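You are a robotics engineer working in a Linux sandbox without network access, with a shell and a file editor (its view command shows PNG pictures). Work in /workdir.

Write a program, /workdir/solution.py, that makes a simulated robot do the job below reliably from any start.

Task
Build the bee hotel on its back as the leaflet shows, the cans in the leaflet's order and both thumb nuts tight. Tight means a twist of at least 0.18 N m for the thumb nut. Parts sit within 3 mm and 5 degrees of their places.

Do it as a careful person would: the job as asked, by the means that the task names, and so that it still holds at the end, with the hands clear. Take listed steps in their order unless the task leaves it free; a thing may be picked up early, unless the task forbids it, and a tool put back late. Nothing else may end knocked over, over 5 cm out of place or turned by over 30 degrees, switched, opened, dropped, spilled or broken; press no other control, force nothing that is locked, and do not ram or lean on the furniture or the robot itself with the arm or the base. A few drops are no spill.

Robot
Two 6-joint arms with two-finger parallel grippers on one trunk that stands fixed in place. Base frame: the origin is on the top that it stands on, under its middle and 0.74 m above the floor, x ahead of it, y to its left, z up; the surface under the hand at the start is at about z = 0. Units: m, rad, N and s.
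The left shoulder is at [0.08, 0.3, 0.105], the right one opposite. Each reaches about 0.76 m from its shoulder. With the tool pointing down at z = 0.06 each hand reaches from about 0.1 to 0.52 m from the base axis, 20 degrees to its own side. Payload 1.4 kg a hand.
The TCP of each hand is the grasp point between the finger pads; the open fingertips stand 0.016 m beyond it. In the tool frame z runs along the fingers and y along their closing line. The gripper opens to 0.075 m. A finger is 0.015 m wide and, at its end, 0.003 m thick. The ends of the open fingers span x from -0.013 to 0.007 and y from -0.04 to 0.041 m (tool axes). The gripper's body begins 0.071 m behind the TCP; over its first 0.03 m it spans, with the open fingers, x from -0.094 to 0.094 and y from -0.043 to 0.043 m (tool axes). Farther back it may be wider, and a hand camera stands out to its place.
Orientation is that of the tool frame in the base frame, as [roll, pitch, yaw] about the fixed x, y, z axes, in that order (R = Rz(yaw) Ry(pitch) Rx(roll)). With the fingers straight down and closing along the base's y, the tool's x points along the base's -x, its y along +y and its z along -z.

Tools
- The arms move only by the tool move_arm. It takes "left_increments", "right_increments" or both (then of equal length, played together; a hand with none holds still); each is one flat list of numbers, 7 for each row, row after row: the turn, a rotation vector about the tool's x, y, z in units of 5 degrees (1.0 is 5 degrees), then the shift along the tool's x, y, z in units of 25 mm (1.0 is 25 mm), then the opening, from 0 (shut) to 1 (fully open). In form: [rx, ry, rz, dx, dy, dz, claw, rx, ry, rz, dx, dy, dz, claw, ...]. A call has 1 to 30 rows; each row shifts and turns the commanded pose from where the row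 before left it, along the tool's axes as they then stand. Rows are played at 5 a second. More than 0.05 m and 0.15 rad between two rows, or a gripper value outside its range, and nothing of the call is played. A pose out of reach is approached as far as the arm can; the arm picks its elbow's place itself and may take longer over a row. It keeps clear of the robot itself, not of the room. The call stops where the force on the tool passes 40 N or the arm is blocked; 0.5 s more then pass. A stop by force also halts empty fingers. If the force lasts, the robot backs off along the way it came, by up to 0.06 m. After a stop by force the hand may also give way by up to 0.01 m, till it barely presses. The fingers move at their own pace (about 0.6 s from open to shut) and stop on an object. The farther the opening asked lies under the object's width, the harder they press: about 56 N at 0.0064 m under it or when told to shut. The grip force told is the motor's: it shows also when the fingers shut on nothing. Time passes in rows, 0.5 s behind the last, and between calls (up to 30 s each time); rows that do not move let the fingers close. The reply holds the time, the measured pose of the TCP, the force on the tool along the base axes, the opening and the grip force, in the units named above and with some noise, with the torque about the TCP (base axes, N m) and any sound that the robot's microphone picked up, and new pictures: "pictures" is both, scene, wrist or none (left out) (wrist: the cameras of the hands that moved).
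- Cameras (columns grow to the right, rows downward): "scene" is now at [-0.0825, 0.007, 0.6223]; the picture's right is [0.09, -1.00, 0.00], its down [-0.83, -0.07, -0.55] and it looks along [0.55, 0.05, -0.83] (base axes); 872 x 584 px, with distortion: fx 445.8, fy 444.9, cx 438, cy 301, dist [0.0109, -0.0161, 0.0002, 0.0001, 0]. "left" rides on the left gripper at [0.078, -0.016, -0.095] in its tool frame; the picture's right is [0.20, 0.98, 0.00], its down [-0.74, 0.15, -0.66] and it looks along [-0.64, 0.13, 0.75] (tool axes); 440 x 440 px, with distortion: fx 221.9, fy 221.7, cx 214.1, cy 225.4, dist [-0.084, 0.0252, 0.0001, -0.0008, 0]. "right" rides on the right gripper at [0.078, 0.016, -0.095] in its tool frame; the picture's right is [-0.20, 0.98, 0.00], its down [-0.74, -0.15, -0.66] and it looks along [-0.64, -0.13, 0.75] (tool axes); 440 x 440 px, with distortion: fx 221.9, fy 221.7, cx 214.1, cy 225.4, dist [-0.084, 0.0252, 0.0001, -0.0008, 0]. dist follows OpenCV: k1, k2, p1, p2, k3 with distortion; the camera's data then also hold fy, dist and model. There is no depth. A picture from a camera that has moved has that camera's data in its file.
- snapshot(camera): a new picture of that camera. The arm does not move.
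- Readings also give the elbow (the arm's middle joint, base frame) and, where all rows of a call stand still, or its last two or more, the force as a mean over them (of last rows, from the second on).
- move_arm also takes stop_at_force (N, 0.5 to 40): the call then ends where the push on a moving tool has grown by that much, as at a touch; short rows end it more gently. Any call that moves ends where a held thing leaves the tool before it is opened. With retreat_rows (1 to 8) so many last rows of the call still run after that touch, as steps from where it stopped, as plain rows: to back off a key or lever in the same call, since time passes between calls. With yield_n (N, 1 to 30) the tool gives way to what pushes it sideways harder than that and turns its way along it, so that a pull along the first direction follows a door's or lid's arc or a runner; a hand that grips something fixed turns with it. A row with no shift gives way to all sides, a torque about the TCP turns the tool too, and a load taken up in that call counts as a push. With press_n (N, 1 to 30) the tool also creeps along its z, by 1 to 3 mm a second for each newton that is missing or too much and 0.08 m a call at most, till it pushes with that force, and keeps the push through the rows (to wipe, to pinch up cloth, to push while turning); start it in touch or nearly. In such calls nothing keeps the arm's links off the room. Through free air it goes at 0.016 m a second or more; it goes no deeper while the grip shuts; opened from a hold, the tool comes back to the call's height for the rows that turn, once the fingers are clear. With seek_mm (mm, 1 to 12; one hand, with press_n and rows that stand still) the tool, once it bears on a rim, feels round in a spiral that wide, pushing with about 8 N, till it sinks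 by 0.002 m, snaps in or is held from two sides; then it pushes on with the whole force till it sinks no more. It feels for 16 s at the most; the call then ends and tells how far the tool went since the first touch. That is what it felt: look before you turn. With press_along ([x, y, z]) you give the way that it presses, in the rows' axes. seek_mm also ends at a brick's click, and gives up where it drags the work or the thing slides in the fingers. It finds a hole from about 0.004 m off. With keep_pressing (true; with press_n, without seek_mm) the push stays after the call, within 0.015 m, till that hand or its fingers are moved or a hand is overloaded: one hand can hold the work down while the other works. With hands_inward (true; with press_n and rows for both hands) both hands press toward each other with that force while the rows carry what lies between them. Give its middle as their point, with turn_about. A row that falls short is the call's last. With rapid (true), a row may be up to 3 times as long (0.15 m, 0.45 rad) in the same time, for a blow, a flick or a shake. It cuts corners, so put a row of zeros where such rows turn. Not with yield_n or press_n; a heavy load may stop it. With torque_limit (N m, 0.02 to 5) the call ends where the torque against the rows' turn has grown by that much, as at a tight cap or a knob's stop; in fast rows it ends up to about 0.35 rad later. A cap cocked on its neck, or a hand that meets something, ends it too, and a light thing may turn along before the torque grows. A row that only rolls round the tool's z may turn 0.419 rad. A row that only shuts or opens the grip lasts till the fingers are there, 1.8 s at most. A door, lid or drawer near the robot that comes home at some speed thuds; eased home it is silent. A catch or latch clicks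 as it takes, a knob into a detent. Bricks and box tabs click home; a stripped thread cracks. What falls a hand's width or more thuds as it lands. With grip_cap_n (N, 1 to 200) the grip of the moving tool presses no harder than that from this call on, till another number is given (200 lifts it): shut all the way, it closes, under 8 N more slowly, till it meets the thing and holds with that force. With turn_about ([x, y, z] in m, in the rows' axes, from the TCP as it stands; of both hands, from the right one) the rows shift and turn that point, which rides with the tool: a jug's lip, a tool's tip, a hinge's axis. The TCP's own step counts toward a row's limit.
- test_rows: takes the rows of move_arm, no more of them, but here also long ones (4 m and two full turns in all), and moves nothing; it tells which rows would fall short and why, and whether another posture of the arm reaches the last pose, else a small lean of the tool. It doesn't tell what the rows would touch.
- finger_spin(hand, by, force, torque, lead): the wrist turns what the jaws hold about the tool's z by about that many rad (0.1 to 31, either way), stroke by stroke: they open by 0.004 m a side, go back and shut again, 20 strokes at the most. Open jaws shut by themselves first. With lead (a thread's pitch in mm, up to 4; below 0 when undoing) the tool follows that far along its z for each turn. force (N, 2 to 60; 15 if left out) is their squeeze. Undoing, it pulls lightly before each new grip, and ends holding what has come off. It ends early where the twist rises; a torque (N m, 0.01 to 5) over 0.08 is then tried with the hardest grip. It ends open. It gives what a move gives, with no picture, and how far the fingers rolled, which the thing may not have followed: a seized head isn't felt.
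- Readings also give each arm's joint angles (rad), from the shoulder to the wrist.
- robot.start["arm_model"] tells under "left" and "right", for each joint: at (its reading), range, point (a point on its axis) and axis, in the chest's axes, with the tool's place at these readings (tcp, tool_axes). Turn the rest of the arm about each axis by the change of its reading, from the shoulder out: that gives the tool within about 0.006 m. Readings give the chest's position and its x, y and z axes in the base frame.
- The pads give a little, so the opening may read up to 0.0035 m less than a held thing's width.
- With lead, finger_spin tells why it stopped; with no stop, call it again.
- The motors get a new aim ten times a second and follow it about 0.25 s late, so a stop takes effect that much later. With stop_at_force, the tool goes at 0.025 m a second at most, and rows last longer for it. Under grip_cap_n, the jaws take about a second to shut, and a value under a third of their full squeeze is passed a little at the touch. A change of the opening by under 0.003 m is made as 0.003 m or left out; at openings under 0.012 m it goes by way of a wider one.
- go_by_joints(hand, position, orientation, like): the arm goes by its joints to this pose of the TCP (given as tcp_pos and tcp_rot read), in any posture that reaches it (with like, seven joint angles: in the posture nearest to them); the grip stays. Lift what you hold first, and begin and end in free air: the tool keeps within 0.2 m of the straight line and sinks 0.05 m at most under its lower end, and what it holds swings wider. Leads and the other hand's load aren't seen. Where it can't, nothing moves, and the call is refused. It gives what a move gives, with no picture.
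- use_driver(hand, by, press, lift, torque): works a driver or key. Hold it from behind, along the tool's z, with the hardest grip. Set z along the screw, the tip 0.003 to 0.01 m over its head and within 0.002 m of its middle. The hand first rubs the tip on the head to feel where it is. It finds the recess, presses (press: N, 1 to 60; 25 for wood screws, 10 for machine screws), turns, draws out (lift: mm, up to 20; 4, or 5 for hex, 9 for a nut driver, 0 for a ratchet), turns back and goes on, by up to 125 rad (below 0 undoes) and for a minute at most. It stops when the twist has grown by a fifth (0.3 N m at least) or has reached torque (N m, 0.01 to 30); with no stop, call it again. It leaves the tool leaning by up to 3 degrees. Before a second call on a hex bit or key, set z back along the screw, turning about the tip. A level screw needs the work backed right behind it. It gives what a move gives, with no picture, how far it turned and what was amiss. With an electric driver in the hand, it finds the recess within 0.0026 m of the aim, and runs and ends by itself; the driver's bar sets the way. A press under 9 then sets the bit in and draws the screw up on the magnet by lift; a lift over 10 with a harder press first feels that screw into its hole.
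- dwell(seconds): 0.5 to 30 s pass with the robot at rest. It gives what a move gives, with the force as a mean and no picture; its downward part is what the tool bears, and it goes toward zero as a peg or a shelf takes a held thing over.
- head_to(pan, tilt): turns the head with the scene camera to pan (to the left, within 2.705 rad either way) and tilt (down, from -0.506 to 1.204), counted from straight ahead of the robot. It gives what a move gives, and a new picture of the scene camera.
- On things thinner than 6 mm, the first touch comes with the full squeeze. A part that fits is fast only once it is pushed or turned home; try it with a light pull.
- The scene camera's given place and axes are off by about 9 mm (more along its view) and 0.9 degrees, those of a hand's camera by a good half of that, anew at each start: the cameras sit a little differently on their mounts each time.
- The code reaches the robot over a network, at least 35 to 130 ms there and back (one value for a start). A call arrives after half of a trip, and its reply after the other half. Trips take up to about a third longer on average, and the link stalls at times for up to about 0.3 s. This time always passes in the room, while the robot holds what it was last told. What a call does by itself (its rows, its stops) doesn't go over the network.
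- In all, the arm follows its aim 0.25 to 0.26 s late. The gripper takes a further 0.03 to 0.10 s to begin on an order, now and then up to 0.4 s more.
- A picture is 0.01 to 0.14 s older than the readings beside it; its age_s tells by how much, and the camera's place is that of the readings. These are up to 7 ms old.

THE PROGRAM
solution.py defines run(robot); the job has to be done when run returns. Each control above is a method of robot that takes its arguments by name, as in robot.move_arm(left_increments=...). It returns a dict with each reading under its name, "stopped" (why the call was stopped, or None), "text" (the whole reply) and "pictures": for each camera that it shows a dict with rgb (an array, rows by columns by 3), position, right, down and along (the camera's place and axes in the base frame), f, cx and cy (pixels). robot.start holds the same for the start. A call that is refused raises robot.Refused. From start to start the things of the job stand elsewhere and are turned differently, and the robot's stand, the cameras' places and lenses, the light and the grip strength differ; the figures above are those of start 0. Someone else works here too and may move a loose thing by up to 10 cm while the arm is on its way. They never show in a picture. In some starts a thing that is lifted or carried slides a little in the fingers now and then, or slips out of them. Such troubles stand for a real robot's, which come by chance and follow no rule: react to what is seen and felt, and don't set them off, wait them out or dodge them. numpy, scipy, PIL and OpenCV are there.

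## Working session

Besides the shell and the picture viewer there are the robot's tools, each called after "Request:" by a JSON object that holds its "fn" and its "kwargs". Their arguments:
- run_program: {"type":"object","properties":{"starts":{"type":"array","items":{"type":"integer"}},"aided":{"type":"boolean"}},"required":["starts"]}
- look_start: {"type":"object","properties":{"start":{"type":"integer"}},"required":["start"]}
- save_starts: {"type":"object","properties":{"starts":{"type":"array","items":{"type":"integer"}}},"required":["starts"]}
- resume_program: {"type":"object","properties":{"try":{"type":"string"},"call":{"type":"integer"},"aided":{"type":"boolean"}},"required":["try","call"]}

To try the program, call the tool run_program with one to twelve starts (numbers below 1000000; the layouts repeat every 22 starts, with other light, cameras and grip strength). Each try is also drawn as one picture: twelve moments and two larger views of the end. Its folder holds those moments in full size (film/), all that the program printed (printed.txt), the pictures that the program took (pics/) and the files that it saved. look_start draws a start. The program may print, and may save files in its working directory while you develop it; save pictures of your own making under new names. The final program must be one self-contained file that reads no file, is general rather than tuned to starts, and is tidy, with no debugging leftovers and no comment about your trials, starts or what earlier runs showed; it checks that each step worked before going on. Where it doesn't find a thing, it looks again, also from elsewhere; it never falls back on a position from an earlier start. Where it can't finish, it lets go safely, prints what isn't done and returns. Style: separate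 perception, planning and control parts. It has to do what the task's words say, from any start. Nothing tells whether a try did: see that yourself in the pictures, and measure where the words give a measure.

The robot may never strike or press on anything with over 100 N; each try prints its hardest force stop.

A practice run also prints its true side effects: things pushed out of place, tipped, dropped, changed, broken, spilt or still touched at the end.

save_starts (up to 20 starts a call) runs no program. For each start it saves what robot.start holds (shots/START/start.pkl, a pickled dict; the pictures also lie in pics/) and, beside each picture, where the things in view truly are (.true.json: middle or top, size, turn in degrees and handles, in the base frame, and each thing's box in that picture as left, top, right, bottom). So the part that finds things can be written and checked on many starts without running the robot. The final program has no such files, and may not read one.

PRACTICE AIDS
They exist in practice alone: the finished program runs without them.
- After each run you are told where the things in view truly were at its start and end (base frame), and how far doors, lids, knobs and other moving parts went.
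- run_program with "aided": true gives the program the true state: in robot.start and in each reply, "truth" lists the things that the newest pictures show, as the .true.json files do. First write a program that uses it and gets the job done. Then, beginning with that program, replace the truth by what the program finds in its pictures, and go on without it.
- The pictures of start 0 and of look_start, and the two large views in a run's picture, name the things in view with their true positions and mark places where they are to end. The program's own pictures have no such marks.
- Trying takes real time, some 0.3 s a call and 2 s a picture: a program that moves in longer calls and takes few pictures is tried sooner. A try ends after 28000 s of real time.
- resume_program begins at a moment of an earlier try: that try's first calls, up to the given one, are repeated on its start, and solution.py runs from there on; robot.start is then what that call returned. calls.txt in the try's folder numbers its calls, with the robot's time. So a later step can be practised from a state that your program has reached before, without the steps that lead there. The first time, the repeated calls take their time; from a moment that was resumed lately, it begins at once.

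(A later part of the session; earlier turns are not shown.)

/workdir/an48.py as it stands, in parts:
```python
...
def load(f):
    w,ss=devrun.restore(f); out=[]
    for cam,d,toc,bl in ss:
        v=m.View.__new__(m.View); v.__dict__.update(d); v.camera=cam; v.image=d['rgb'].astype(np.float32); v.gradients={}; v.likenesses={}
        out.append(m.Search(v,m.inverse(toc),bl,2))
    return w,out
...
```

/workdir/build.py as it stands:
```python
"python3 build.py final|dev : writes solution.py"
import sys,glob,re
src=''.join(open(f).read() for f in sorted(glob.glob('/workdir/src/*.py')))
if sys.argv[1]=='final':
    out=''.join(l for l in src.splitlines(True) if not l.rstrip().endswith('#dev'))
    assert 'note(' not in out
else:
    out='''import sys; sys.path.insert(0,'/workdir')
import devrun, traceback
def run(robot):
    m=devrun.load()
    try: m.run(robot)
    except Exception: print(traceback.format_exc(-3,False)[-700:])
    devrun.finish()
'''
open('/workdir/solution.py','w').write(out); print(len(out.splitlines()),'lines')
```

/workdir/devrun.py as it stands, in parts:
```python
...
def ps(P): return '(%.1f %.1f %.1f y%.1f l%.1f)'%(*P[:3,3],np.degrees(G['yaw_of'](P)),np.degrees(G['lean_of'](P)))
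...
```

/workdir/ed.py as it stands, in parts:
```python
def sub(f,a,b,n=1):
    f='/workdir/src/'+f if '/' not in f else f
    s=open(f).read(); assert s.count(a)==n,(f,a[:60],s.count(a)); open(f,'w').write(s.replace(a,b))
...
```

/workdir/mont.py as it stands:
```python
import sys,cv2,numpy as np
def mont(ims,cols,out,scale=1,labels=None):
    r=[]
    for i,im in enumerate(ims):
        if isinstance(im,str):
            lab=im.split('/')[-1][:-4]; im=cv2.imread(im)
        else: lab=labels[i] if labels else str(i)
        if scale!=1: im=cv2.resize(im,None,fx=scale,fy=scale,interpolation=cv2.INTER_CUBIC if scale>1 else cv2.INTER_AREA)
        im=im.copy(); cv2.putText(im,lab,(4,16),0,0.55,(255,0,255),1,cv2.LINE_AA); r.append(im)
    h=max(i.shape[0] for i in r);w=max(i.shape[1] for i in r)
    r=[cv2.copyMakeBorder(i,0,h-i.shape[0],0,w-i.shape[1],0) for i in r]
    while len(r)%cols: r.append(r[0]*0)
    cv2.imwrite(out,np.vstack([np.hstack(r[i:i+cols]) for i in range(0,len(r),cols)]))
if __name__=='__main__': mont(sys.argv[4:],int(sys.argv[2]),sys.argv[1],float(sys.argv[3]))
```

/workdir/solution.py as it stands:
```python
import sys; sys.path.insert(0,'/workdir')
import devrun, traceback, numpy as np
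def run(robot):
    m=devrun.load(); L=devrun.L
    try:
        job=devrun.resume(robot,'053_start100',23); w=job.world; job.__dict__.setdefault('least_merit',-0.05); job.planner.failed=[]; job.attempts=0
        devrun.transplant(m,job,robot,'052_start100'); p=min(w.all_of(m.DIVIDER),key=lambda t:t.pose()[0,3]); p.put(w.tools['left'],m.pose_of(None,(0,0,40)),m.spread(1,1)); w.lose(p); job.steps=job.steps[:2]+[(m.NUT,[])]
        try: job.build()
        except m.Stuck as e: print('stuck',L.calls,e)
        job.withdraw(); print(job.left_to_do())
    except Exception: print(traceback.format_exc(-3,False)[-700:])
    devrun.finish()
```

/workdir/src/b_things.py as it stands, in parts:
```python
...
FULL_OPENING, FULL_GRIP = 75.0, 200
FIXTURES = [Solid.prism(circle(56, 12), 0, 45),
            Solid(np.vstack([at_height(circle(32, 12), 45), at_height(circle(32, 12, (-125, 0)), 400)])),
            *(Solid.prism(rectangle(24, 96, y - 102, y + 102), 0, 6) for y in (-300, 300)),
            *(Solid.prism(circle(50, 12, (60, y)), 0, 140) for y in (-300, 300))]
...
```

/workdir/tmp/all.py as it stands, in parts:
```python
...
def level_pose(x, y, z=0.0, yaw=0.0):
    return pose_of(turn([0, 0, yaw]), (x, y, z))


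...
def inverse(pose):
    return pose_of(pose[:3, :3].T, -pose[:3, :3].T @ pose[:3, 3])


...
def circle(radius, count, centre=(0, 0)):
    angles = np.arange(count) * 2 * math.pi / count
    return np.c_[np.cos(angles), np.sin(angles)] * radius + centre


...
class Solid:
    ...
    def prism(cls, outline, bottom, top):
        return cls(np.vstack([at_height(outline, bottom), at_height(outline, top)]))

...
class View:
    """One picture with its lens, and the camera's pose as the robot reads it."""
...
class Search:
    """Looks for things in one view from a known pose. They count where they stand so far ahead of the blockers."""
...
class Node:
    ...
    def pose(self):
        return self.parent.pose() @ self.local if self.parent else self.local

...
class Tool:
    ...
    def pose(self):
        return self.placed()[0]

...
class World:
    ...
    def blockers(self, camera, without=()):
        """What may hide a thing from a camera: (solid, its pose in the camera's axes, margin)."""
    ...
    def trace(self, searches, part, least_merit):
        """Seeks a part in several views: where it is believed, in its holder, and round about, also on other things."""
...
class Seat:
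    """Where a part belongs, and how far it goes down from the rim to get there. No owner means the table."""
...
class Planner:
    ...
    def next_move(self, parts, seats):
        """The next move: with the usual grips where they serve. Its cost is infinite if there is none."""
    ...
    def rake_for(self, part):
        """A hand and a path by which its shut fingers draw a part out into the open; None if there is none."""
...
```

```bash
cd /workdir; cat an53.py; cat an48.py; cat src/h_plan.py
```

```text
import sys,os,numpy as np,cv2,devrun
from an48 import m,load
from mont import mont
m.View.earlier=None
w,ss=load('/workdir/runs/056_start101/tr/549.pkl')
ims=[]
for s in ss[:4]:
    k=4; im=cv2.resize(s.view.rgb[:,:,::-1].copy(),None,fx=k,fy=k,interpolation=cv2.INTER_CUBIC)
    def dots(P,col):
        for p in s.view.project(m.apply(s.to_camera,P)): cv2.circle(im,tuple(np.round((p+.5)*k-.5).astype(int).tolist()),1,col,-1)
    for r,z,c,col in eval(sys.argv[1]): dots(m.at_height(m.circle(r,60,c),z),col)
    c=(s.view.project(m.apply(s.to_camera,np.array([[10,0,20.]])))[0]*k).astype(int); c=np.clip(c,330,440*k-330)
    ims.append(im[c[1]-330:c[1]+330,c[0]-330:c[0]+330])
mont(ims,2,'/workdir/tmp/m.png')
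import sys,os,time,numpy as np,devrun
os.chdir('/workdir/tmp'); m=devrun.load(); 
def note(what,*a):
    if what=='trace': print('   ',len(a[0]),*['%s %.2f/%.2f %s'%(x.kind.name.split()[-1],x.colour,x.fit.score,devrun.ps(x.pose)) for x in a[1][:1]+[y for y in a[1] if y.kind is not a[1][0].kind][:1]])
m.note=note
def load(f):
    w,ss=devrun.restore(f); out=[]
    for cam,d,toc,bl in ss:
        v=m.View.__new__(m.View); v.__dict__.update(d); v.camera=cam; v.image=d['rgb'].astype(np.float32); v.gradients={}; v.likenesses={}
        out.append(m.Search(v,m.inverse(toc),bl,2))
    return w,out
if __name__=='__main__':
  for c in sys.argv[2:]:
    w,ss=load(f'/workdir/runs/{sys.argv[1]}/tr/{c}.pkl'); part=(w.lost or [t for t in w.things if t.has_fallen and not t.fitted])[0]
    t=time.time(); print(c,part.kind.name,devrun.ps(part.pose())); w.trace(ss,part,-0.05); print('    %.1f s'%(time.time()-t))


# ======================================================================================
# Planning: room round the things, grips and routes
# ======================================================================================

class Stuck(Exception):
    """The job cannot go on."""


class Setback(Exception):
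    """A step has failed, and has to be planned afresh."""


@functools.lru_cache(maxsize=None)
def gripper_skin(opening):
    """Points on the fingertips, and on the rest of the hand."""
    solids = gripper_solids(opening)
    return skin(solids[:2], 6), np.vstack([skin(solids[2:4], 13), skin(solids[4::2], 18), skin(solids[5:6], 25)])


@functools.lru_cache(maxsize=None)
def thing_skin(kind, whole=False):
    """Points all over a part; of a long one just those near its foot, unless the whole is asked for."""
    points = skin(kind.shape.solids, float(np.clip(np.ptp(kind.shape.corners(), axis=0).max() / 12, 6, 9)))
    return points[points[:, 2] < 0.3 * kind.height + 6] if kind.period and not whole else points


class Room(Relief):
    """The heights of all that stands on the table, each grown sideways by several margins."""

    MARGINS = np.array([0, 1, 2, 3, 5, 8, 12, 18])

    def __init__(self, world, without=()):
        super().__init__(world.obstacles(without))
        layers = [self.heights]
        for step in np.diff(self.MARGINS):
            layers.append(cv2.dilate(layers[-1], cv2.getStructuringElement(cv2.MORPH_ELLIPSE, (2 * step + 1,) * 2)))
        self.layers = np.stack(layers, -1).reshape(-1, len(layers))

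    def around(self, poses, points, upward=1.0):
        """For each pose, the margin that its points keep; upward scales the margin from below. -1 if they touch."""
        points = apply_each(poses, points).astype(np.float32)
        cells = self.cells(points)
        heights = self.layers[cells[..., 0] * self.SIZE[1] + cells[..., 1]]
        kept = ((points[..., 2:] - heights).min(-2) >= upward * self.MARGINS).sum(-1)
        return np.r_[-1, self.MARGINS][kept]

    def headroom(self, kind, pose, margin):
        """How far a part has to rise from a pose until it has this margin all round."""
        rises = np.arange(0, 130, 2.0)
        poses = np.array([shifted(pose, (rise + 1) * UP) for rise in rises])
        return rises[np.argmax(self.around(poses, thing_skin(kind), 0.0) >= margin)]

    def for_hand(self, poses, opening, upward=1.0):
        tips, body = gripper_skin(round(opening))
        return self.around(poses, tips, upward), self.around(poses, body)


def hand_pose(place, heading, pitch):
    """The fingers point down, leaning by pitch towards the heading, which the camera faces too."""
    return pose_of(turn([0, 0, heading]) @ turn([0, -pitch, 0]) @ np.diag([-1.0, 1, -1]), place)


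def grip_on(kind, hold, pitch):
    """The tool in a thing's axes, with the fingertips as deep as its kind takes."""
    x, y, heading = hold
    pinch = 5.0 if kind.depth < 13 else 7.0
    height = kind.height - kind.depth + pinch * math.cos(pitch) + 7.5 * abs(math.sin(pitch))
    return hand_pose((x, y, height), heading, pitch) @ pose_of(None, (pinch - FINGERTIP) * UP)


def varied(grips, offset, tilt, rise):
    """Grips for tight corners: shifted along the pads, tilted sideways about the pinch, and raised."""
    along, pinch = unit(np.cross(grips[..., :3, 1], UP)), grips[..., :3, 3] + 10 * grips[..., :3, 2]
    turns, grips = Rotation.from_rotvec(tilt * along.reshape(-1, 3)).as_matrix(), np.array(grips)
    grips[..., :3, :3] = turns.reshape(*along.shape, 3) @ grips[..., :3, :3]
    grips[..., :3, 3] = pinch - 10 * grips[..., :3, 2] + offset * along + rise * UP
    return grips


def aslant(kind, axis, degrees):
    """The pose of a part that touches the table, tilted about one of its own axes."""
    rotation = turn(degrees * DEG * axis)
    return pose_of(rotation, -(kind.shape.corners() @ rotation[2]).min() * UP)


def approach_opening(kind):
    return min(FULL_OPENING, kind.width + 12)


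def pads_on(kind):
    """Where the fingers meet a part, in the tool's axes."""
    return np.array([(0, -kind.width / 2, 10), (0, kind.width / 2, 10)])


def release_opening(width):
    return width + 5.5


@dataclass(eq=False)
class Seat:
    """Where a part belongs, and how far it goes down from the rim to get there. No owner means the table."""
    owner: Thing
    local: np.ndarray
    depth: float = 0.0
    part: Thing = None
    tries: int = 0          # how often its part has been put right, or screwed on
    turns: float = 0.0      # how far a nut has been screwed on
    tight: bool = False

    def pose(self):
        return self.owner.pose() @ self.local if self.owner else self.local

    def offset(self):
        """How far its part stands off sideways."""
        return np.linalg.norm(self.part.local[:2, 3] - self.local[:2, 3])


@dataclass(eq=False)
class Move:
    hand: str
    grip: np.ndarray    # the tool in the part's axes
    cost: float
    part: Thing = None
    seat: Seat = None
    makeshift: bool = False     # whether the grip only serves to get the part to a freer place


class Planner:
    PITCHES = np.array([-48, -42, -36, -30, -24, -12, 0, 6, 12, 18, 24, 30, 35, 42, 48, 58]) * DEG
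    SLANTS = (0, 9, -9, 18, -18, 30, -30)   # degrees by which a part may be let go aslant on the table
    SPARE = 0.025       # the least distance of a joint from its limits
    FAIR = 6.0          # a move that costs more is worth a change of grip
    DEAR = 30.0         # and one that costs more than this is a last resort

    def __init__(self, world):
        self.world, self.failed, self.dice = world, [], np.random.default_rng(0)
        self.unreached = {hand: [] for hand in HANDS}       # postures that an arm has failed to get into
        self.wrists = {hand: [(link, skin([solid], 25)) for link, solid in world.links[hand][-2:]] for hand in HANDS}

    def way_out(self, poses, sunk):
        """The tool's shift for each mm that it rises: straight up, but along the fingers next to an arm's foot."""
        bases = np.array([tool.linkage.base[:2] for tool in self.world.tools.values()])
        beside = np.linalg.norm(poses[..., None, :2, 3] - bases, axis=-1).min(-1, keepdims=True) < (0 if sunk else 120)
        ways = np.where(beside, -poses[..., :3, 2], UP - poses[..., 2:3, 1] * poses[..., :3, 1])
        return ways / np.maximum(ways[..., 2:], 0.5)

    def costs(self, room, hand, poses, opening, lift):
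        """What it costs to work with the tool at each pose and to leave it by this shift; infinite where it cannot."""
        tool, costs = self.world.tools[hand], np.full(poses.shape[:-2], np.inf)
        levels, spare = tool.joints_for(np.stack([poses, shifted(poses, lift)]))
        joints, spare = levels[0], spare.min(0)
        reached = spare > self.SPARE
        if reached.any():
            tips, body = room.for_hand(poses[reached], opening, 0.0)
            crowding = np.interp(tips, (0, 1, 3, 5), (12, 5, 1, 0)) + np.interp(body, (3, 8, 12, 18), (8, 2, 0.5, 0))
            costs[reached] = np.where((tips < 0) | (body < 3), np.inf, crowding) + np.interp(
                spare[reached], (self.SPARE, 0.06, 0.12), (3, 0.7, 0)) + 0.15 * joints[reached, 5] ** 2
            for posture in self.unreached[hand]:
                costs[reached] += 20 * np.exp(-((joints[reached] - posture) ** 2).sum(-1) / 0.3)
            gaps = np.minimum(*(self.elbow_room(hand, level[reached], opening) for level in levels))
            gaps = np.where(self.wrist_room(room, hand, joints[reached]) < 8, -np.inf, gaps)
            costs[reached] += np.where(gaps < -2, np.inf, np.interp(gaps, (-2, 1, 7, 16, 25), (20, 9, 4, 1.2, 0)))
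        return costs

    def wrist_room(self, room, hand, joints):
        """For each posture, the margin that forearm and wrist keep from the things."""
        tool = self.world.tools[hand]
        frames = tool.root.pose() @ tool.linkage.frames(joints)
        return np.min([room.around(frames[:, link], points) for link, points in self.wrists[hand]], 0)

    def elbow_room(self, hand, joints, opening):
        """For each posture, how far gripper and wrist stay from where the robot would stop them to spare its body."""
        own, other = (self.world.tools[arm].linkage for arm in (hand, other_hand(hand)))
        readings = joints - self.world.tools[hand].error(joints)
        tools, pivots = own.forward(readings), own.hinges(readings)[0]
        points = guard_points(hand, opening) @ tools[:, :3, :3].transpose(0, 2, 1) + tools[:, None, :3, 3]
        zones = [*BODY_ZONES, (pivots[:, None, 1], pivots[:, None, 2], 60),
                 (*other.hinges(self.parked(other_hand(hand)))[0][1:3], 88)]
        gaps = [distance_to_segment(points, start, end).min(1) - radius for start, end, radius in zones]
        gaps += [distance_to_segment(pivots[:, 3:], start, end).min(1) - radius - 45
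                 for start, end, radius in BODY_ZONES]
        return np.min(gaps, 0)

    def grips(self, kind):
        """All grips, by hold and pitch, and then by the turns that leave the part the same."""
        grips = np.array([grip_on(kind, hold, pitch) for hold in kind.holds for pitch in self.PITCHES])
        return kind.turns() @ grips[:, None]

    def pick_costs(self, room, part, pose, sunk=0.0, grips=None):
        """For each hand, the cost of each grip on a part at this pose."""
        grips = self.grips(part.kind) if grips is None else grips
        poses, opening = pose @ grips, approach_opening(part.kind)
        slant, lift = (poses[..., 2, 1] / 0.2) ** 2, max(sunk + 8, 22) * self.way_out(poses, sunk)
        return {hand: self.costs(room, hand, poses, opening, lift) + slant + self.distrust(part, hand, grips)
                for hand in HANDS}

    def righting_costs(self, room, kind):
        """For each hand and grip, what it costs to set a fallen part down here and there, turned towards standing."""
        stops = np.array([shifted(stop.pose(), 1.5 * UP) for stop in self.table_seats(room, kind.righted)[:30]])
        stops = (stops[:, None] @ kind.righted.turns()).reshape(-1, 4, 4)
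        grips, opening = inverse(kind.quarter) @ self.grips(kind)[:, :1], release_opening(kind.width)
        costs, fit = {hand: np.full((len(grips), len(stops)), np.inf) for hand in HANDS}, grips[:, 0, 2, 2] < -0.5
        for hand, slant in itertools.product(HANDS, self.SLANTS[:3]):
            poses = stops @ aslant(kind.righted, kind.quarter[1, :3], slant) @ grips[fit]
            slanted = abs(slant) + self.costs(room, hand, poses, opening, 20 * UP)
            costs[hand][fit] = np.minimum(costs[hand][fit], slanted)
        return costs

    def place_costs(self, room, kind, seat):
        if kind.righted and seat.owner:
            return self.righting_costs(room, kind)
        lift, opening = (room.headroom(kind, seat.pose(), 4) + 6) * UP, release_opening(kind.width)
        poses = shifted(seat.pose(), 1.5 * UP) @ self.grips(kind)
        return {hand: self.with_twist(kind, self.costs(room, hand, poses, opening, lift)) for hand in HANDS}

    @staticmethod
    def with_twist(kind, costs):
        """The costs by turn, for a part that has to be turned on clockwise from there."""
        return np.max([np.roll(costs, steps, -1) for steps in range(round(kind.twist / TURN_STEP) + 1)], 0)

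    def distrust(self, part, hand, grips):
        """An extra cost for the grips that are like one that has failed on this part."""
        costs = 0.0
        for move in self.failed:
            if move.part is part and move.hand == hand:
                cosines = ((grips[..., :3, :3] * move.grip[:3, :3]).sum((-1, -2)) - 1) / 2
                costs = costs + 0.5 + max(4, move.cost / 2) * np.exp(8 * (cosines - 1))
        return costs

    def best_move(self, kind, picks, places):
        """The hand and the grip that suit both ends of a move best."""
        leaning = np.tile((self.PITCHES / (20 * DEG)) ** 2, len(kind.holds))
        totals = np.array([picks[hand] + (places[hand].min(1) + leaning)[:, None] for hand in HANDS])
        hand, *grip = np.unravel_index(totals.argmin(), totals.shape)
        return Move(HANDS[hand], self.grips(kind)[tuple(grip)], totals.min())

    def table_seats(self, room, kind):
        """Free places between the arms, where a part can change hands."""
        yaws = np.arange(0, kind.period - 0.1, 30 * DEG) if kind.period else [0.0]
        poses = level_poses([(*place, yaw) for place in grid(110, 410, -220, 260, 20).reshape(-1, 2) for yaw in yaws])
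        kept = room.around(level_pose(0, 0, 1) @ poses, thing_skin(kind), 0.0)
        free = self.dice.permutation(np.flatnonzero(kept >= 18))
        return [Seat(None, poses[index]) for index in free[:120]]

    def onward(self, room, part, stop, places):
        """The cost of taking a part from a stop on the table to its seat."""
        return self.best_move(part.kind, self.pick_costs(room, part, stop.pose()), places).cost

    def share_out(self, parts, seats):
        """Shares the parts out among the seats, and gives the next move: straight there, or by way of the table."""
        kind, room, cleared = parts[0].kind, Room(self.world), Room(self.world, parts)
        picks = [self.pick_costs(room, part, part.pose(), cleared.headroom(kind, part.pose(), 1)) for part in parts]
        places = [self.place_costs(cleared if len(parts) == 1 else room, kind, seat) for seat in seats]
        moves = [[self.best_move(kind, pick, place) for place in places] for pick in picks]
        costs = np.array([[min(move.cost, self.DEAR) for move in row] for row in moves])
        pairs = zip(*linear_sum_assignment(costs ** 2))
        for i, j in sorted(pairs, key=lambda pair: (costs[pair] > self.FAIR, -costs[pair])):
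            best = replace(moves[i][j], part=parts[i], seat=seats[j])
            if best.cost > self.FAIR:
                for stop in self.table_seats(Room(self.world, [parts[i]]), kind):
                    first = self.best_move(kind, picks[i], self.pick_costs(room, parts[i], stop.pose()))
                    if first.cost + 3 < best.cost:
                        cost = first.cost + 3 + self.onward(room, parts[i], stop, places[j])
                        best = replace(first, cost=cost, part=parts[i], seat=stop) if cost < best.cost else best
            if best.cost < np.inf:
                break
        return best

    def easiest_pick(self, part, variations):
        """The move that just gets a part off its place at the least cost, with the grips varied in these ways."""
        room, sunk, moves = Room(self.world), Room(self.world, [part]).headroom(part.kind, part.pose(), 1), []
        for offset, tilt, rise in variations:
            grips = varied(self.grips(part.kind), offset, tilt * DEG, rise + abs(tilt) / 12)
            for hand, costs in self.pick_costs(room, part, part.pose(), sunk, grips).items():
                costs = costs + (abs(offset) + abs(tilt) / 8 + rise) ** 2 / 4
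                grip = grips.reshape(-1, 4, 4)[costs.argmin()]
                moves.append(Move(hand, grip, costs.min(), part, Seat(None, part.pose())))
        return min(moves, key=lambda move: move.cost)

    def next_move(self, parts, seats):
        """The next move: with the usual grips where they serve. Its cost is infinite if there is none."""
        best = self.share_out(parts, seats)
        if best.cost > self.DEAR:
            variations = itertools.product((0, -3, 3, -6, 6), (0, -7, 7, -13, 13), (0, 0.3 * best.part.kind.depth))
            unusual = self.easiest_pick(best.part, variations)
            if unusual.cost + self.FAIR < self.easiest_pick(best.part, [(0, 0, 0)]).cost:
                return replace(unusual, makeshift=True)
        return best

    def rake_for(self, part):
        """A hand and a path by which its shut fingers draw a part out into the open; None if there is none."""
        room, relief, tips = Room(self.world, [part]), Relief(self.world.obstacles()), gripper_skin(0)[0]
        points, ways = apply(part.pose(), thing_skin(part.kind, True)), at_height(circle(1, 16), 0)
        middle, top = points.mean(0) * (1, 1, 0), points[:, 2].max()
        gains = np.mean([room.around(level_poses(step * ways), points + UP, 0.0) for step in (6, 14, 22, 30, 45)], 0)
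        options = [(hand_pose(middle - back * way, heading, pitch * DEG), (back + 25) * way, gain)
                   for way, gain in zip(ways, gains) if gain >= gains.max() - 3
                   for back in np.multiply((0.1, 0.4, 0.7, 1.0), ((middle - points) @ way).max() + 6)
                   for heading in np.arange(24) * TURN_STEP for pitch in (-24, 0, 12, 24, 35)]
        starts, strokes, gains = map(np.array, zip(*options))
        starts = starts @ pose_of(None, -FINGERTIP * UP)
        paths = np.array([shifted(starts, share * strokes) for share in np.linspace(0, 1, 9)])
        on_part, beside = (np.array([ground.rested(poses, tips)[0][:, 2, 3] for poses in paths])
                           for ground in (relief, room))
        paths[..., 2, 3] = np.maximum(np.clip(on_part - 4.5, on_part[0] - 10, on_part[0] - 3), beside + 2.5)
        hooks = np.minimum(top - apply_each(paths[0], FINGERTIP * UP[None])[:, 0, 2], 12)
        merits = hooks + 0.5 * gains + self.dice.normal(size=len(gains))
        costs = np.array([self.costs(room, hand, paths[::2], 0, 25 * UP).max(0) - merits for hand in HANDS])
        hand, best = np.unravel_index(costs.argmin(), costs.shape)
        note("rake", HANDS[hand], paths[0, best], tuple(strokes[best]), costs.min())  #dev
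        return (HANDS[hand], paths[:, best]) if costs.min() < np.inf else None

    def stop_for(self, hand, seat):
        """A place on the table for the held part, from which it can go on to its seat; aslant if need be."""
        room, part = Room(self.world), self.world.tools[hand].held
        places, stops = self.place_costs(room, part.kind, seat), self.table_seats(room, part.kind)
        for slant in self.SLANTS:
            tilt = aslant(part.kind, part.local[1, :3], slant)
            costs = np.array([self.turn_at(room, hand, Seat(None, stop.local @ tilt))[1] for stop in stops])
            for index in np.flatnonzero(costs < np.inf):
                costs[index] += min(self.onward(room, part, stops[index], places), 50)
            if costs.min(initial=np.inf) < np.inf:
                return Seat(None, stops[costs.argmin()].local @ tilt)
        raise Stuck(f"there is no place to put the {part.kind.name} down")

    def turn_at(self, room, hand, seat):
        """The turn of the held part in its seat that suits the hand best."""
        tool = self.world.tools[hand]
        kind, turns = tool.held.kind, tool.held.kind.turns()
        poses = shifted(seat.pose(), 4 * UP) @ turns @ inverse(tool.held.local)
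        lift = (room.headroom(kind, seat.pose(), 4) + 1) * UP
        costs = self.with_twist(kind, self.costs(room, hand, poses, release_opening(tool.gap) - 2, lift))
        return turns[costs.argmin()], costs.min()

    def sweep(self, nut, widest):
        """The best way to turn a nut: a hand, its grip, and the headings at which a stroke begins and ends."""
        room, best, least = Room(self.world, [nut]), None, np.inf
        poses = level_pose(*nut.pose()[:2, 3], WALL + ROOF_THICKNESS) @ self.grips(NUT)
        for hand in HANDS:
            costs = self.costs(room, hand, poses, approach_opening(NUT), (THREAD + 18) * UP)
            for steps in range(2, 1 + round(widest / TURN_STEP)):
                totals = (np.max([np.roll(costs, step, -1) for step in range(steps + 1)], 0)
                          + (self.PITCHES[:, None] / (20 * DEG)) ** 2 + 24 / steps)
                pitch, first = np.unravel_index(totals.argmin(), totals.shape)
                if totals.min() < least:
                    grip = grip_on(NUT, NUT.holds[0], self.PITCHES[pitch])
                    best, least = (hand, grip, first * TURN_STEP, (first - steps) * TURN_STEP), totals.min()
        if best is None:
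            raise Stuck("no hand can turn the thumb nut")
        return best

    def reachable(self, hand, pose, pivot):
        """Joints for a pose, leaned outwards about a point of the tool as little as the arm needs; or None."""
        tool, point = self.world.tools[hand], apply(pose, pivot)
        axis = np.cross(unit((pose[:3, 3] - tool.linkage.base) * (1, 1, 0)), UP)
        leaned = np.tile(pose, (31, 1, 1))
        leaned[:, :3, :3] = Rotation.from_rotvec(np.outer(np.arange(31) * 1.5 * DEG, axis)).as_matrix() @ pose[:3, :3]
        leaned[:, :3, 3] = point - leaned[:, :3, :3] @ pivot
        joints, spare = tool.joints_for(leaned)
        return joints[np.argmax(spare > 0.02)] if (spare > 0.02).any() else None

    def lowest_point(self, hand):
        """The middle of the held part's foot, or of the fingertips, in the tool's axes."""
        part = self.world.tools[hand].held
        return part.local[:3, 3] if part else FINGERTIP * UP

    @staticmethod
    def leg_length(start, end):
        return np.abs((end - start) * (420, 350, 300, 200, 150, 90)).max(-1)

    def leg_toll(self, room, hand, start, end, leaving):
        """For coming close to things on a straight move of the joints; infinite if it touches, except on leaving."""
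        tool, part = self.world.tools[hand], self.world.tools[hand].held
        postures = np.linspace(start, end, 2 + int(self.leg_length(start, end) / 6))[1:]
        poses = tool.pose_at(postures)
        kept = np.min([*room.for_hand(poses, tool.opening), self.wrist_room(room, hand, postures)], 0)
        if part:
            kept = np.minimum(kept, room.around(poses @ part.local, thing_skin(part.kind, part.has_fallen)))
        if (kept[3 if leaving else 0:] < 0).any():
            return np.inf
        kept = np.minimum(kept, self.elbow_room(hand, postures, tool.opening) + 3)
        return np.interp(kept, (-1, 0, 3, 8, 12, 18), (3000, 500, 120, 30, 8, 0)).sum()

    def detours(self, hand, joints):
        """Postures above a given one: with the hand turned the same way, and with the fingers straight down."""
        tool, pivot = self.world.tools[hand], self.lowest_point(hand)
        pose, base = tool.pose_at(joints), tool.linkage.base
        inward = unit((base - pose[:3, 3]) * (1, 1, 0))
        room_inward = max(0.0, (base - pose[:3, 3]) @ inward - 230)
        poses = [shifted(pose, up * UP + min(back, room_inward) * inward)
                 for up, back in ((25, 0), (50, 0), (80, 0), (115, 0), (50, 50), (90, 70), (130, 140))]
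        poses += [hand_pose(base + height * UP - reach * inward, yaw_of(pose) + math.pi, 0)
                  for reach, height in ((260, 190), (340, 190), (280, 250))]
        return [via for via in (self.reachable(hand, each, pivot) for each in poses) if via is not None]

    def route(self, room, hand, goal):
        """Joint postures that lead from where the arm is to the goal, round and over the things."""
        start = self.world.tools[hand].joints()
        postures = np.array([start, goal, *self.detours(hand, start), *self.detours(hand, goal)])
        costs, checked = self.leg_length(postures[:, None], postures) + 20, set()
        while True:
            totals, previous = dijkstra(costs, indices=0, return_predecessors=True)
            if totals[1] == np.inf:
                raise Setback(f"the {hand} hand has no free way there")
            stops = [1]
            while stops[0]:
                stops.insert(0, previous[stops[0]])
            legs = set(zip(stops, stops[1:])) - checked
            if not legs:
                note("route", hand, totals[1], len(stops) - 1, len(checked))  #dev
                return list(postures[stops[1:]])
            for first, last in legs:
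                costs[first, last] += self.leg_toll(room, hand, postures[first], postures[last], first == 0)
            checked |= legs

    def parked(self, hand):
        """A posture that is out of the other arm's way and out of the scene camera's view."""
        linkage, heading = self.world.tools[hand].linkage, (65 if hand == "left" else -65) * DEG
        place = linkage.base + (230 * math.cos(heading), 230 * math.sin(heading), 175)
        return linkage.solve(hand_pose(place, heading, 0))[0]

    def viewpoint(self, room, hand, point, roll=0.0, steep=False):
        """Joints from which the hand's camera sees a point, the wrist rolled, if asked from right above; or None."""
        tool = self.world.tools[hand]
        heading = math.atan2(*(point - tool.linkage.base)[1::-1])
        options = itertools.product((0, 12, 24, 36, -15, -30), (-60, -25, 10, -110), (130, 169, 104), (0, -0.4, 0.4))
        poses = np.array([pose_of(turn([0, 0, heading]) @ turn([0, -lean * DEG, 0]), point)
                          @ hand_pose((0, 0, 0), roll + extra, 0) @ pose_of(None, (-ahead, 0, -distance))
                          for lean, ahead, distance, extra in options])
        joints, spare = tool.joints_for(poses)
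        kept = np.min([*room.for_hand(shifted(poses, -15 * UP), tool.opening),
                       self.elbow_room(hand, joints, tool.opening)], 0)
        good = (spare > 0.04) & (kept >= 18)
        steepness = np.minimum(unit((poses @ self.world.mounts[hand])[:, :3, 3] - point)[:, 2], 0.95)
        note("view", hand, float(np.max(good * steepness))) if steep else None  #dev
        return joints[np.argmax(good * steepness if steep else good)] if good.any() else None
```

View /workdir/tmp/m.png

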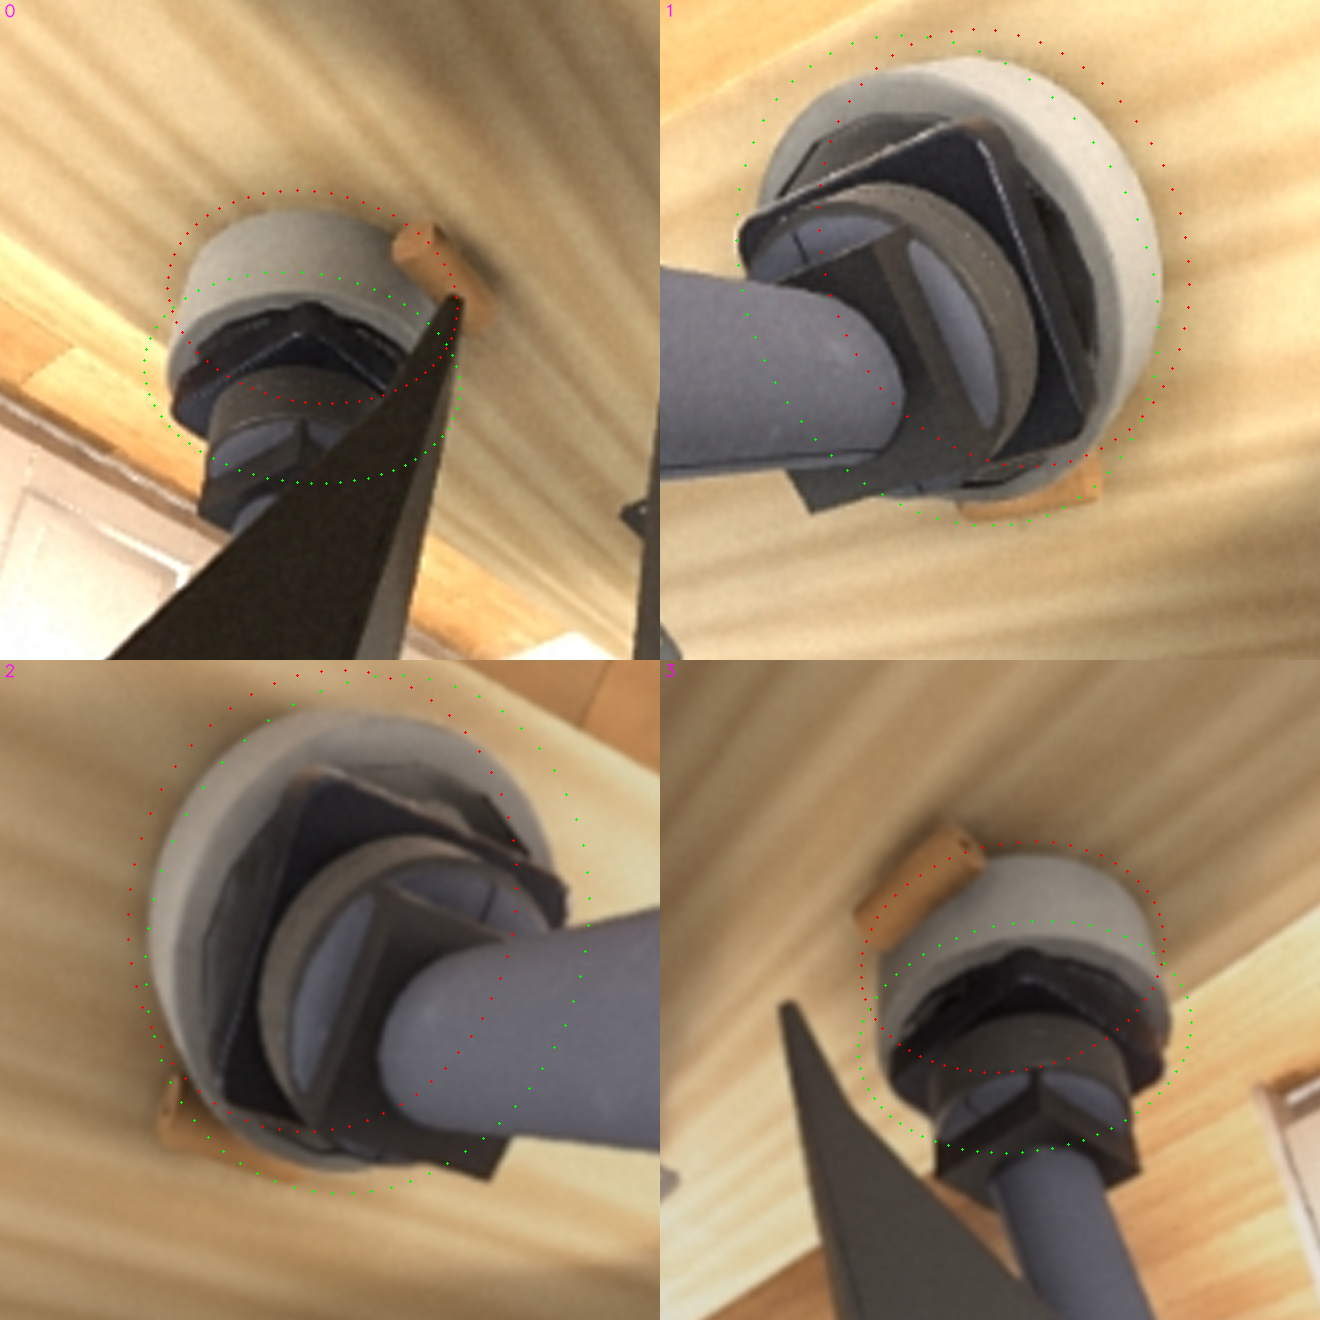

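```bash
cd /workdir; python3 build.py dev >/dev/null; python3 an53.py "[(47,0,(0,0),(0,0,255)),(47,36,(0,0),(0,255,0))]"
```

```text
(no output)
```

View /workdir/tmp/m.png

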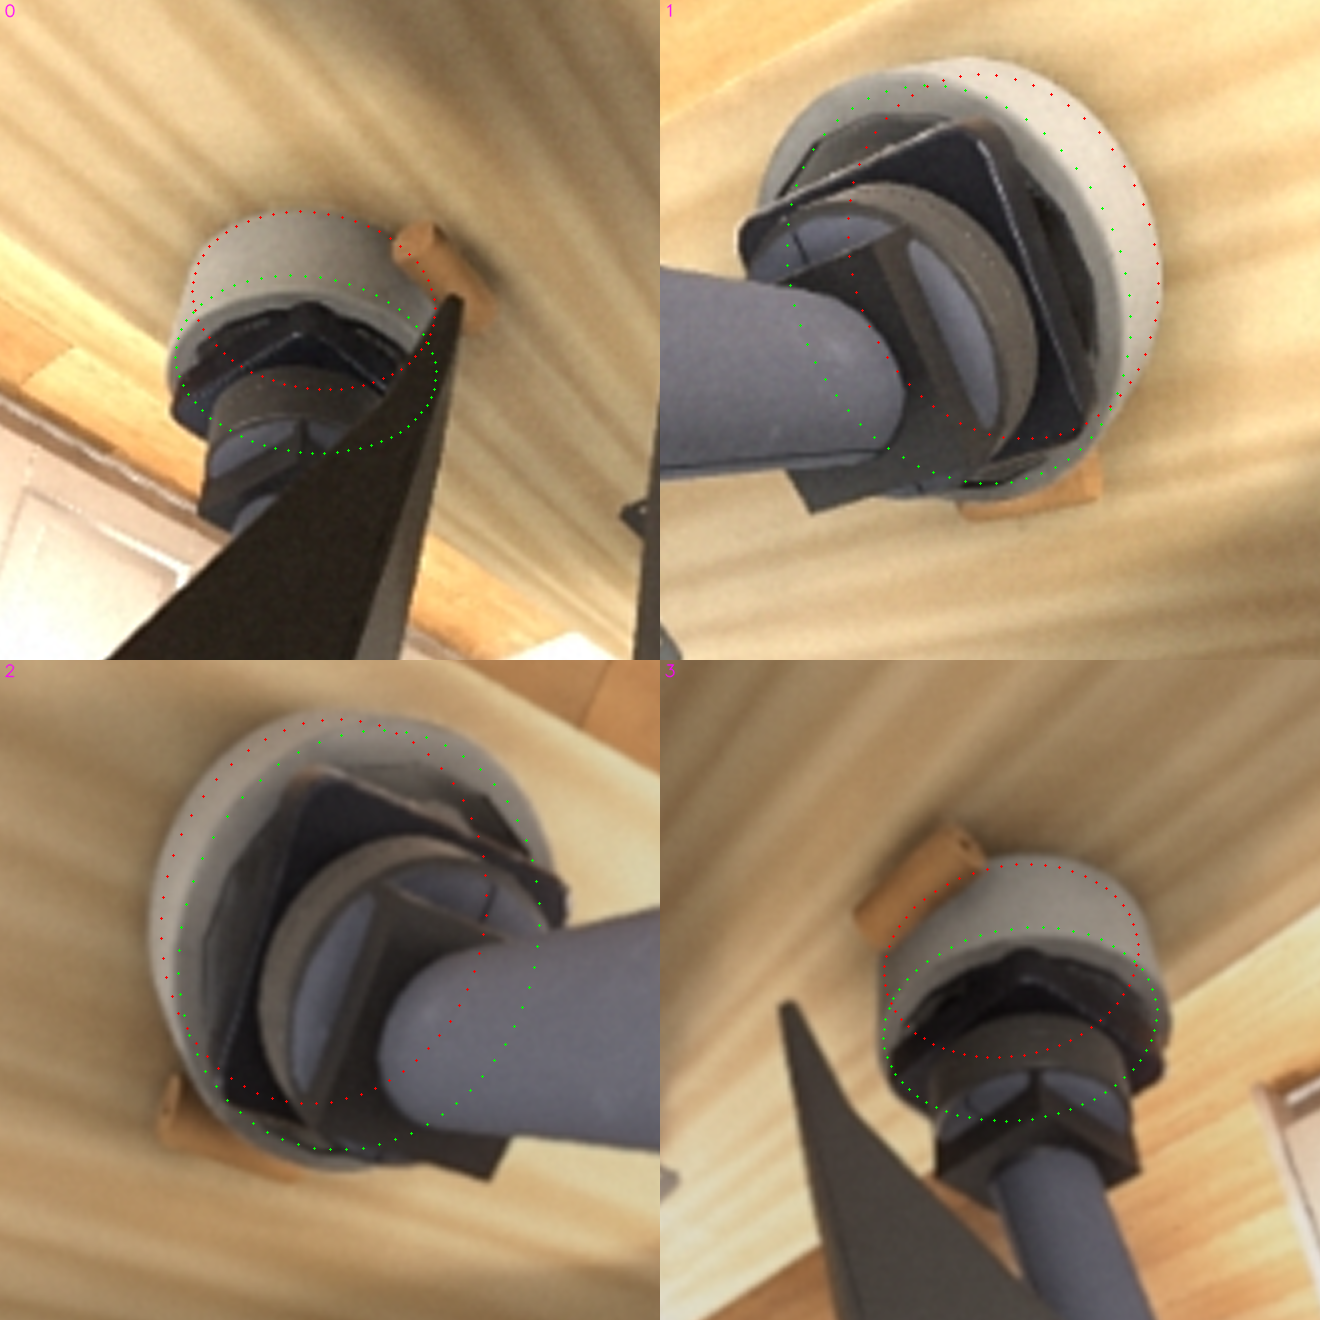

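```bash
cd /workdir; cp -r src bak/src_ctx16a; cat > tmp/e1.py <<'E'
from ed import sub
sub('src/b_things.py','Solid.prism(circle(56, 12), 0, 45)','Solid.prism(circle(48.5, 18), 0, 45)')
E
cat ed.py; PYTHONPATH=. python3 tmp/e1.py; cat > an54.py <<'E'
import sys,time,numpy as np,devrun
from an48 import m,load
m.View.earlier=None
w,ss=load('/workdir/runs/056_start101/tr/549.pkl')
part=(w.lost or [t for t in w.things if t.has_fallen and not t.fitted])[0]
for s in ss: s.blockers[0]=(m.FIXTURES[0],*s.blockers[0][1:])
ss=[m.Search(s.view,m.inverse(s.to_camera),s.blockers,2) for s in ss]
w.trace(ss,part,-0.35)
print(part.kind.name,devrun.ps(part.pose()))
pl=m.Planner(w)
fr=w.one(m.FRAME)
seats=[m.Seat(fr,m.level_pose(*h,m.POCKET),m.SHELF-m.POCKET) for h in m.CORK_HOLES]
mv=pl.next_move([part],seats); print(mv.hand,mv.cost,mv.makeshift)
m.note=lambda *a: print(a)
print(pl.rake_for(part))
E
python3 build.py dev >/dev/null; python3 an54.py
```

```text
def sub(f,a,b,n=1):
    f='/workdir/src/'+f if '/' not in f else f
    s=open(f).read(); assert s.count(a)==n,(f,a[:60],s.count(a)); open(f,'w').write(s.replace(a,b))
def between(f,a,b,new):
    "replace from the start of a up to the start of b (None: the end)"
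    f='/workdir/src/'+f if '/' not in f else f
    s=open(f).read(); assert s.count(a)==1,(f,a,s.count(a)); i=s.index(a); j=len(s) if b is None else s.index(b,i+1); open(f,'w').write(s[:i]+new+s[j:])
    5 side 0.55/0.59 (56.8 -12.3 0.3 y-92.9 l0.1) head 0.34/0.41 (50.7 -23.3 -0.6 y0.0 l0.2)
cork on its side (56.8 -12.3 0.0 y-92.9 l0.0)
left inf False
('rake', 'left', array([[ -0.88,   0.26,  -0.39,  61.25],
       [  0.24,   0.97,   0.11, -13.62],
       [  0.41,   0.  ,  -0.91,  32.15],
       [  0.  ,   0.  ,   0.  ,   1.  ]]), (np.float64(26.727943499813417), np.float64(0.0), np.float64(0.0)), np.float64(10.76423974595562))
('left', array([[[ -0.88,   0.26,  -0.39,  61.25],
        [  0.24,   0.97,   0.11, -13.62],
        [  0.41,   0.  ,  -0.91,  32.15],
        [  0.  ,   0.  ,   0.  ,   1.  ]],

       [[ -0.88,   0.26,  -0.39,  64.59],
        [  0.24,   0.97,   0.11, -13.62],
        [  0.41,   0.  ,  -0.91,  30.23],
        [  0.  ,   0.  ,   0.  ,   1.  ]],

       [[ -0.88,   0.26,  -0.39,  67.94],
        [  0.24,   0.97,   0.11, -13.62],
        [  0.41,   0.  ,  -0.91,  27.07],
        [  0.  ,   0.  ,   0.  ,   1.  ]],

       [[ -0.88,   0.26,  -0.39,  71.28],
        [  0.24,   0.97,   0.11, -13.62],
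        [  0.41,   0.  ,  -0.91,  27.07],
        [  0.  ,   0.  ,   0.  ,   1.  ]],

       [[ -0.88,   0.26,  -0.39,  74.62],
        [  0.24,   0.97,   0.11, -13.62],
        [  0.41,   0.  ,  -0.91,  26.65],
        [  0.  ,   0.  ,   0.  ,   1.  ]],

       [[ -0.88,   0.26,  -0.39,  77.96],
        [  0.24,   0.97,   0.11, -13.62],
        [  0.41,   0.  ,  -0.91,  26.65],
        [  0.  ,   0.  ,   0.  ,   1.  ]],

       [[ -0.88,   0.26,  -0.39,  81.3 ],
        [  0.24,   0.97,   0.11, -13.62],
        [  0.41,   0.  ,  -0.91,  26.65],
        [  0.  ,   0.  ,   0.  ,   1.  ]],

       [[ -0.88,   0.26,  -0.39,  84.64],
        [  0.24,   0.97,   0.11, -13.62],
        [  0.41,   0.  ,  -0.91,  26.65],
        [  0.  ,   0.  ,   0.  ,   1.  ]],

       [[ -0.88,   0.26,  -0.39,  87.98],
        [  0.24,   0.97,   0.11, -13.62],
        [  0.41,   0.  ,  -0.91,  26.65],
        [  0.  ,   0.  ,   0.  ,   1.  ]]]))
```

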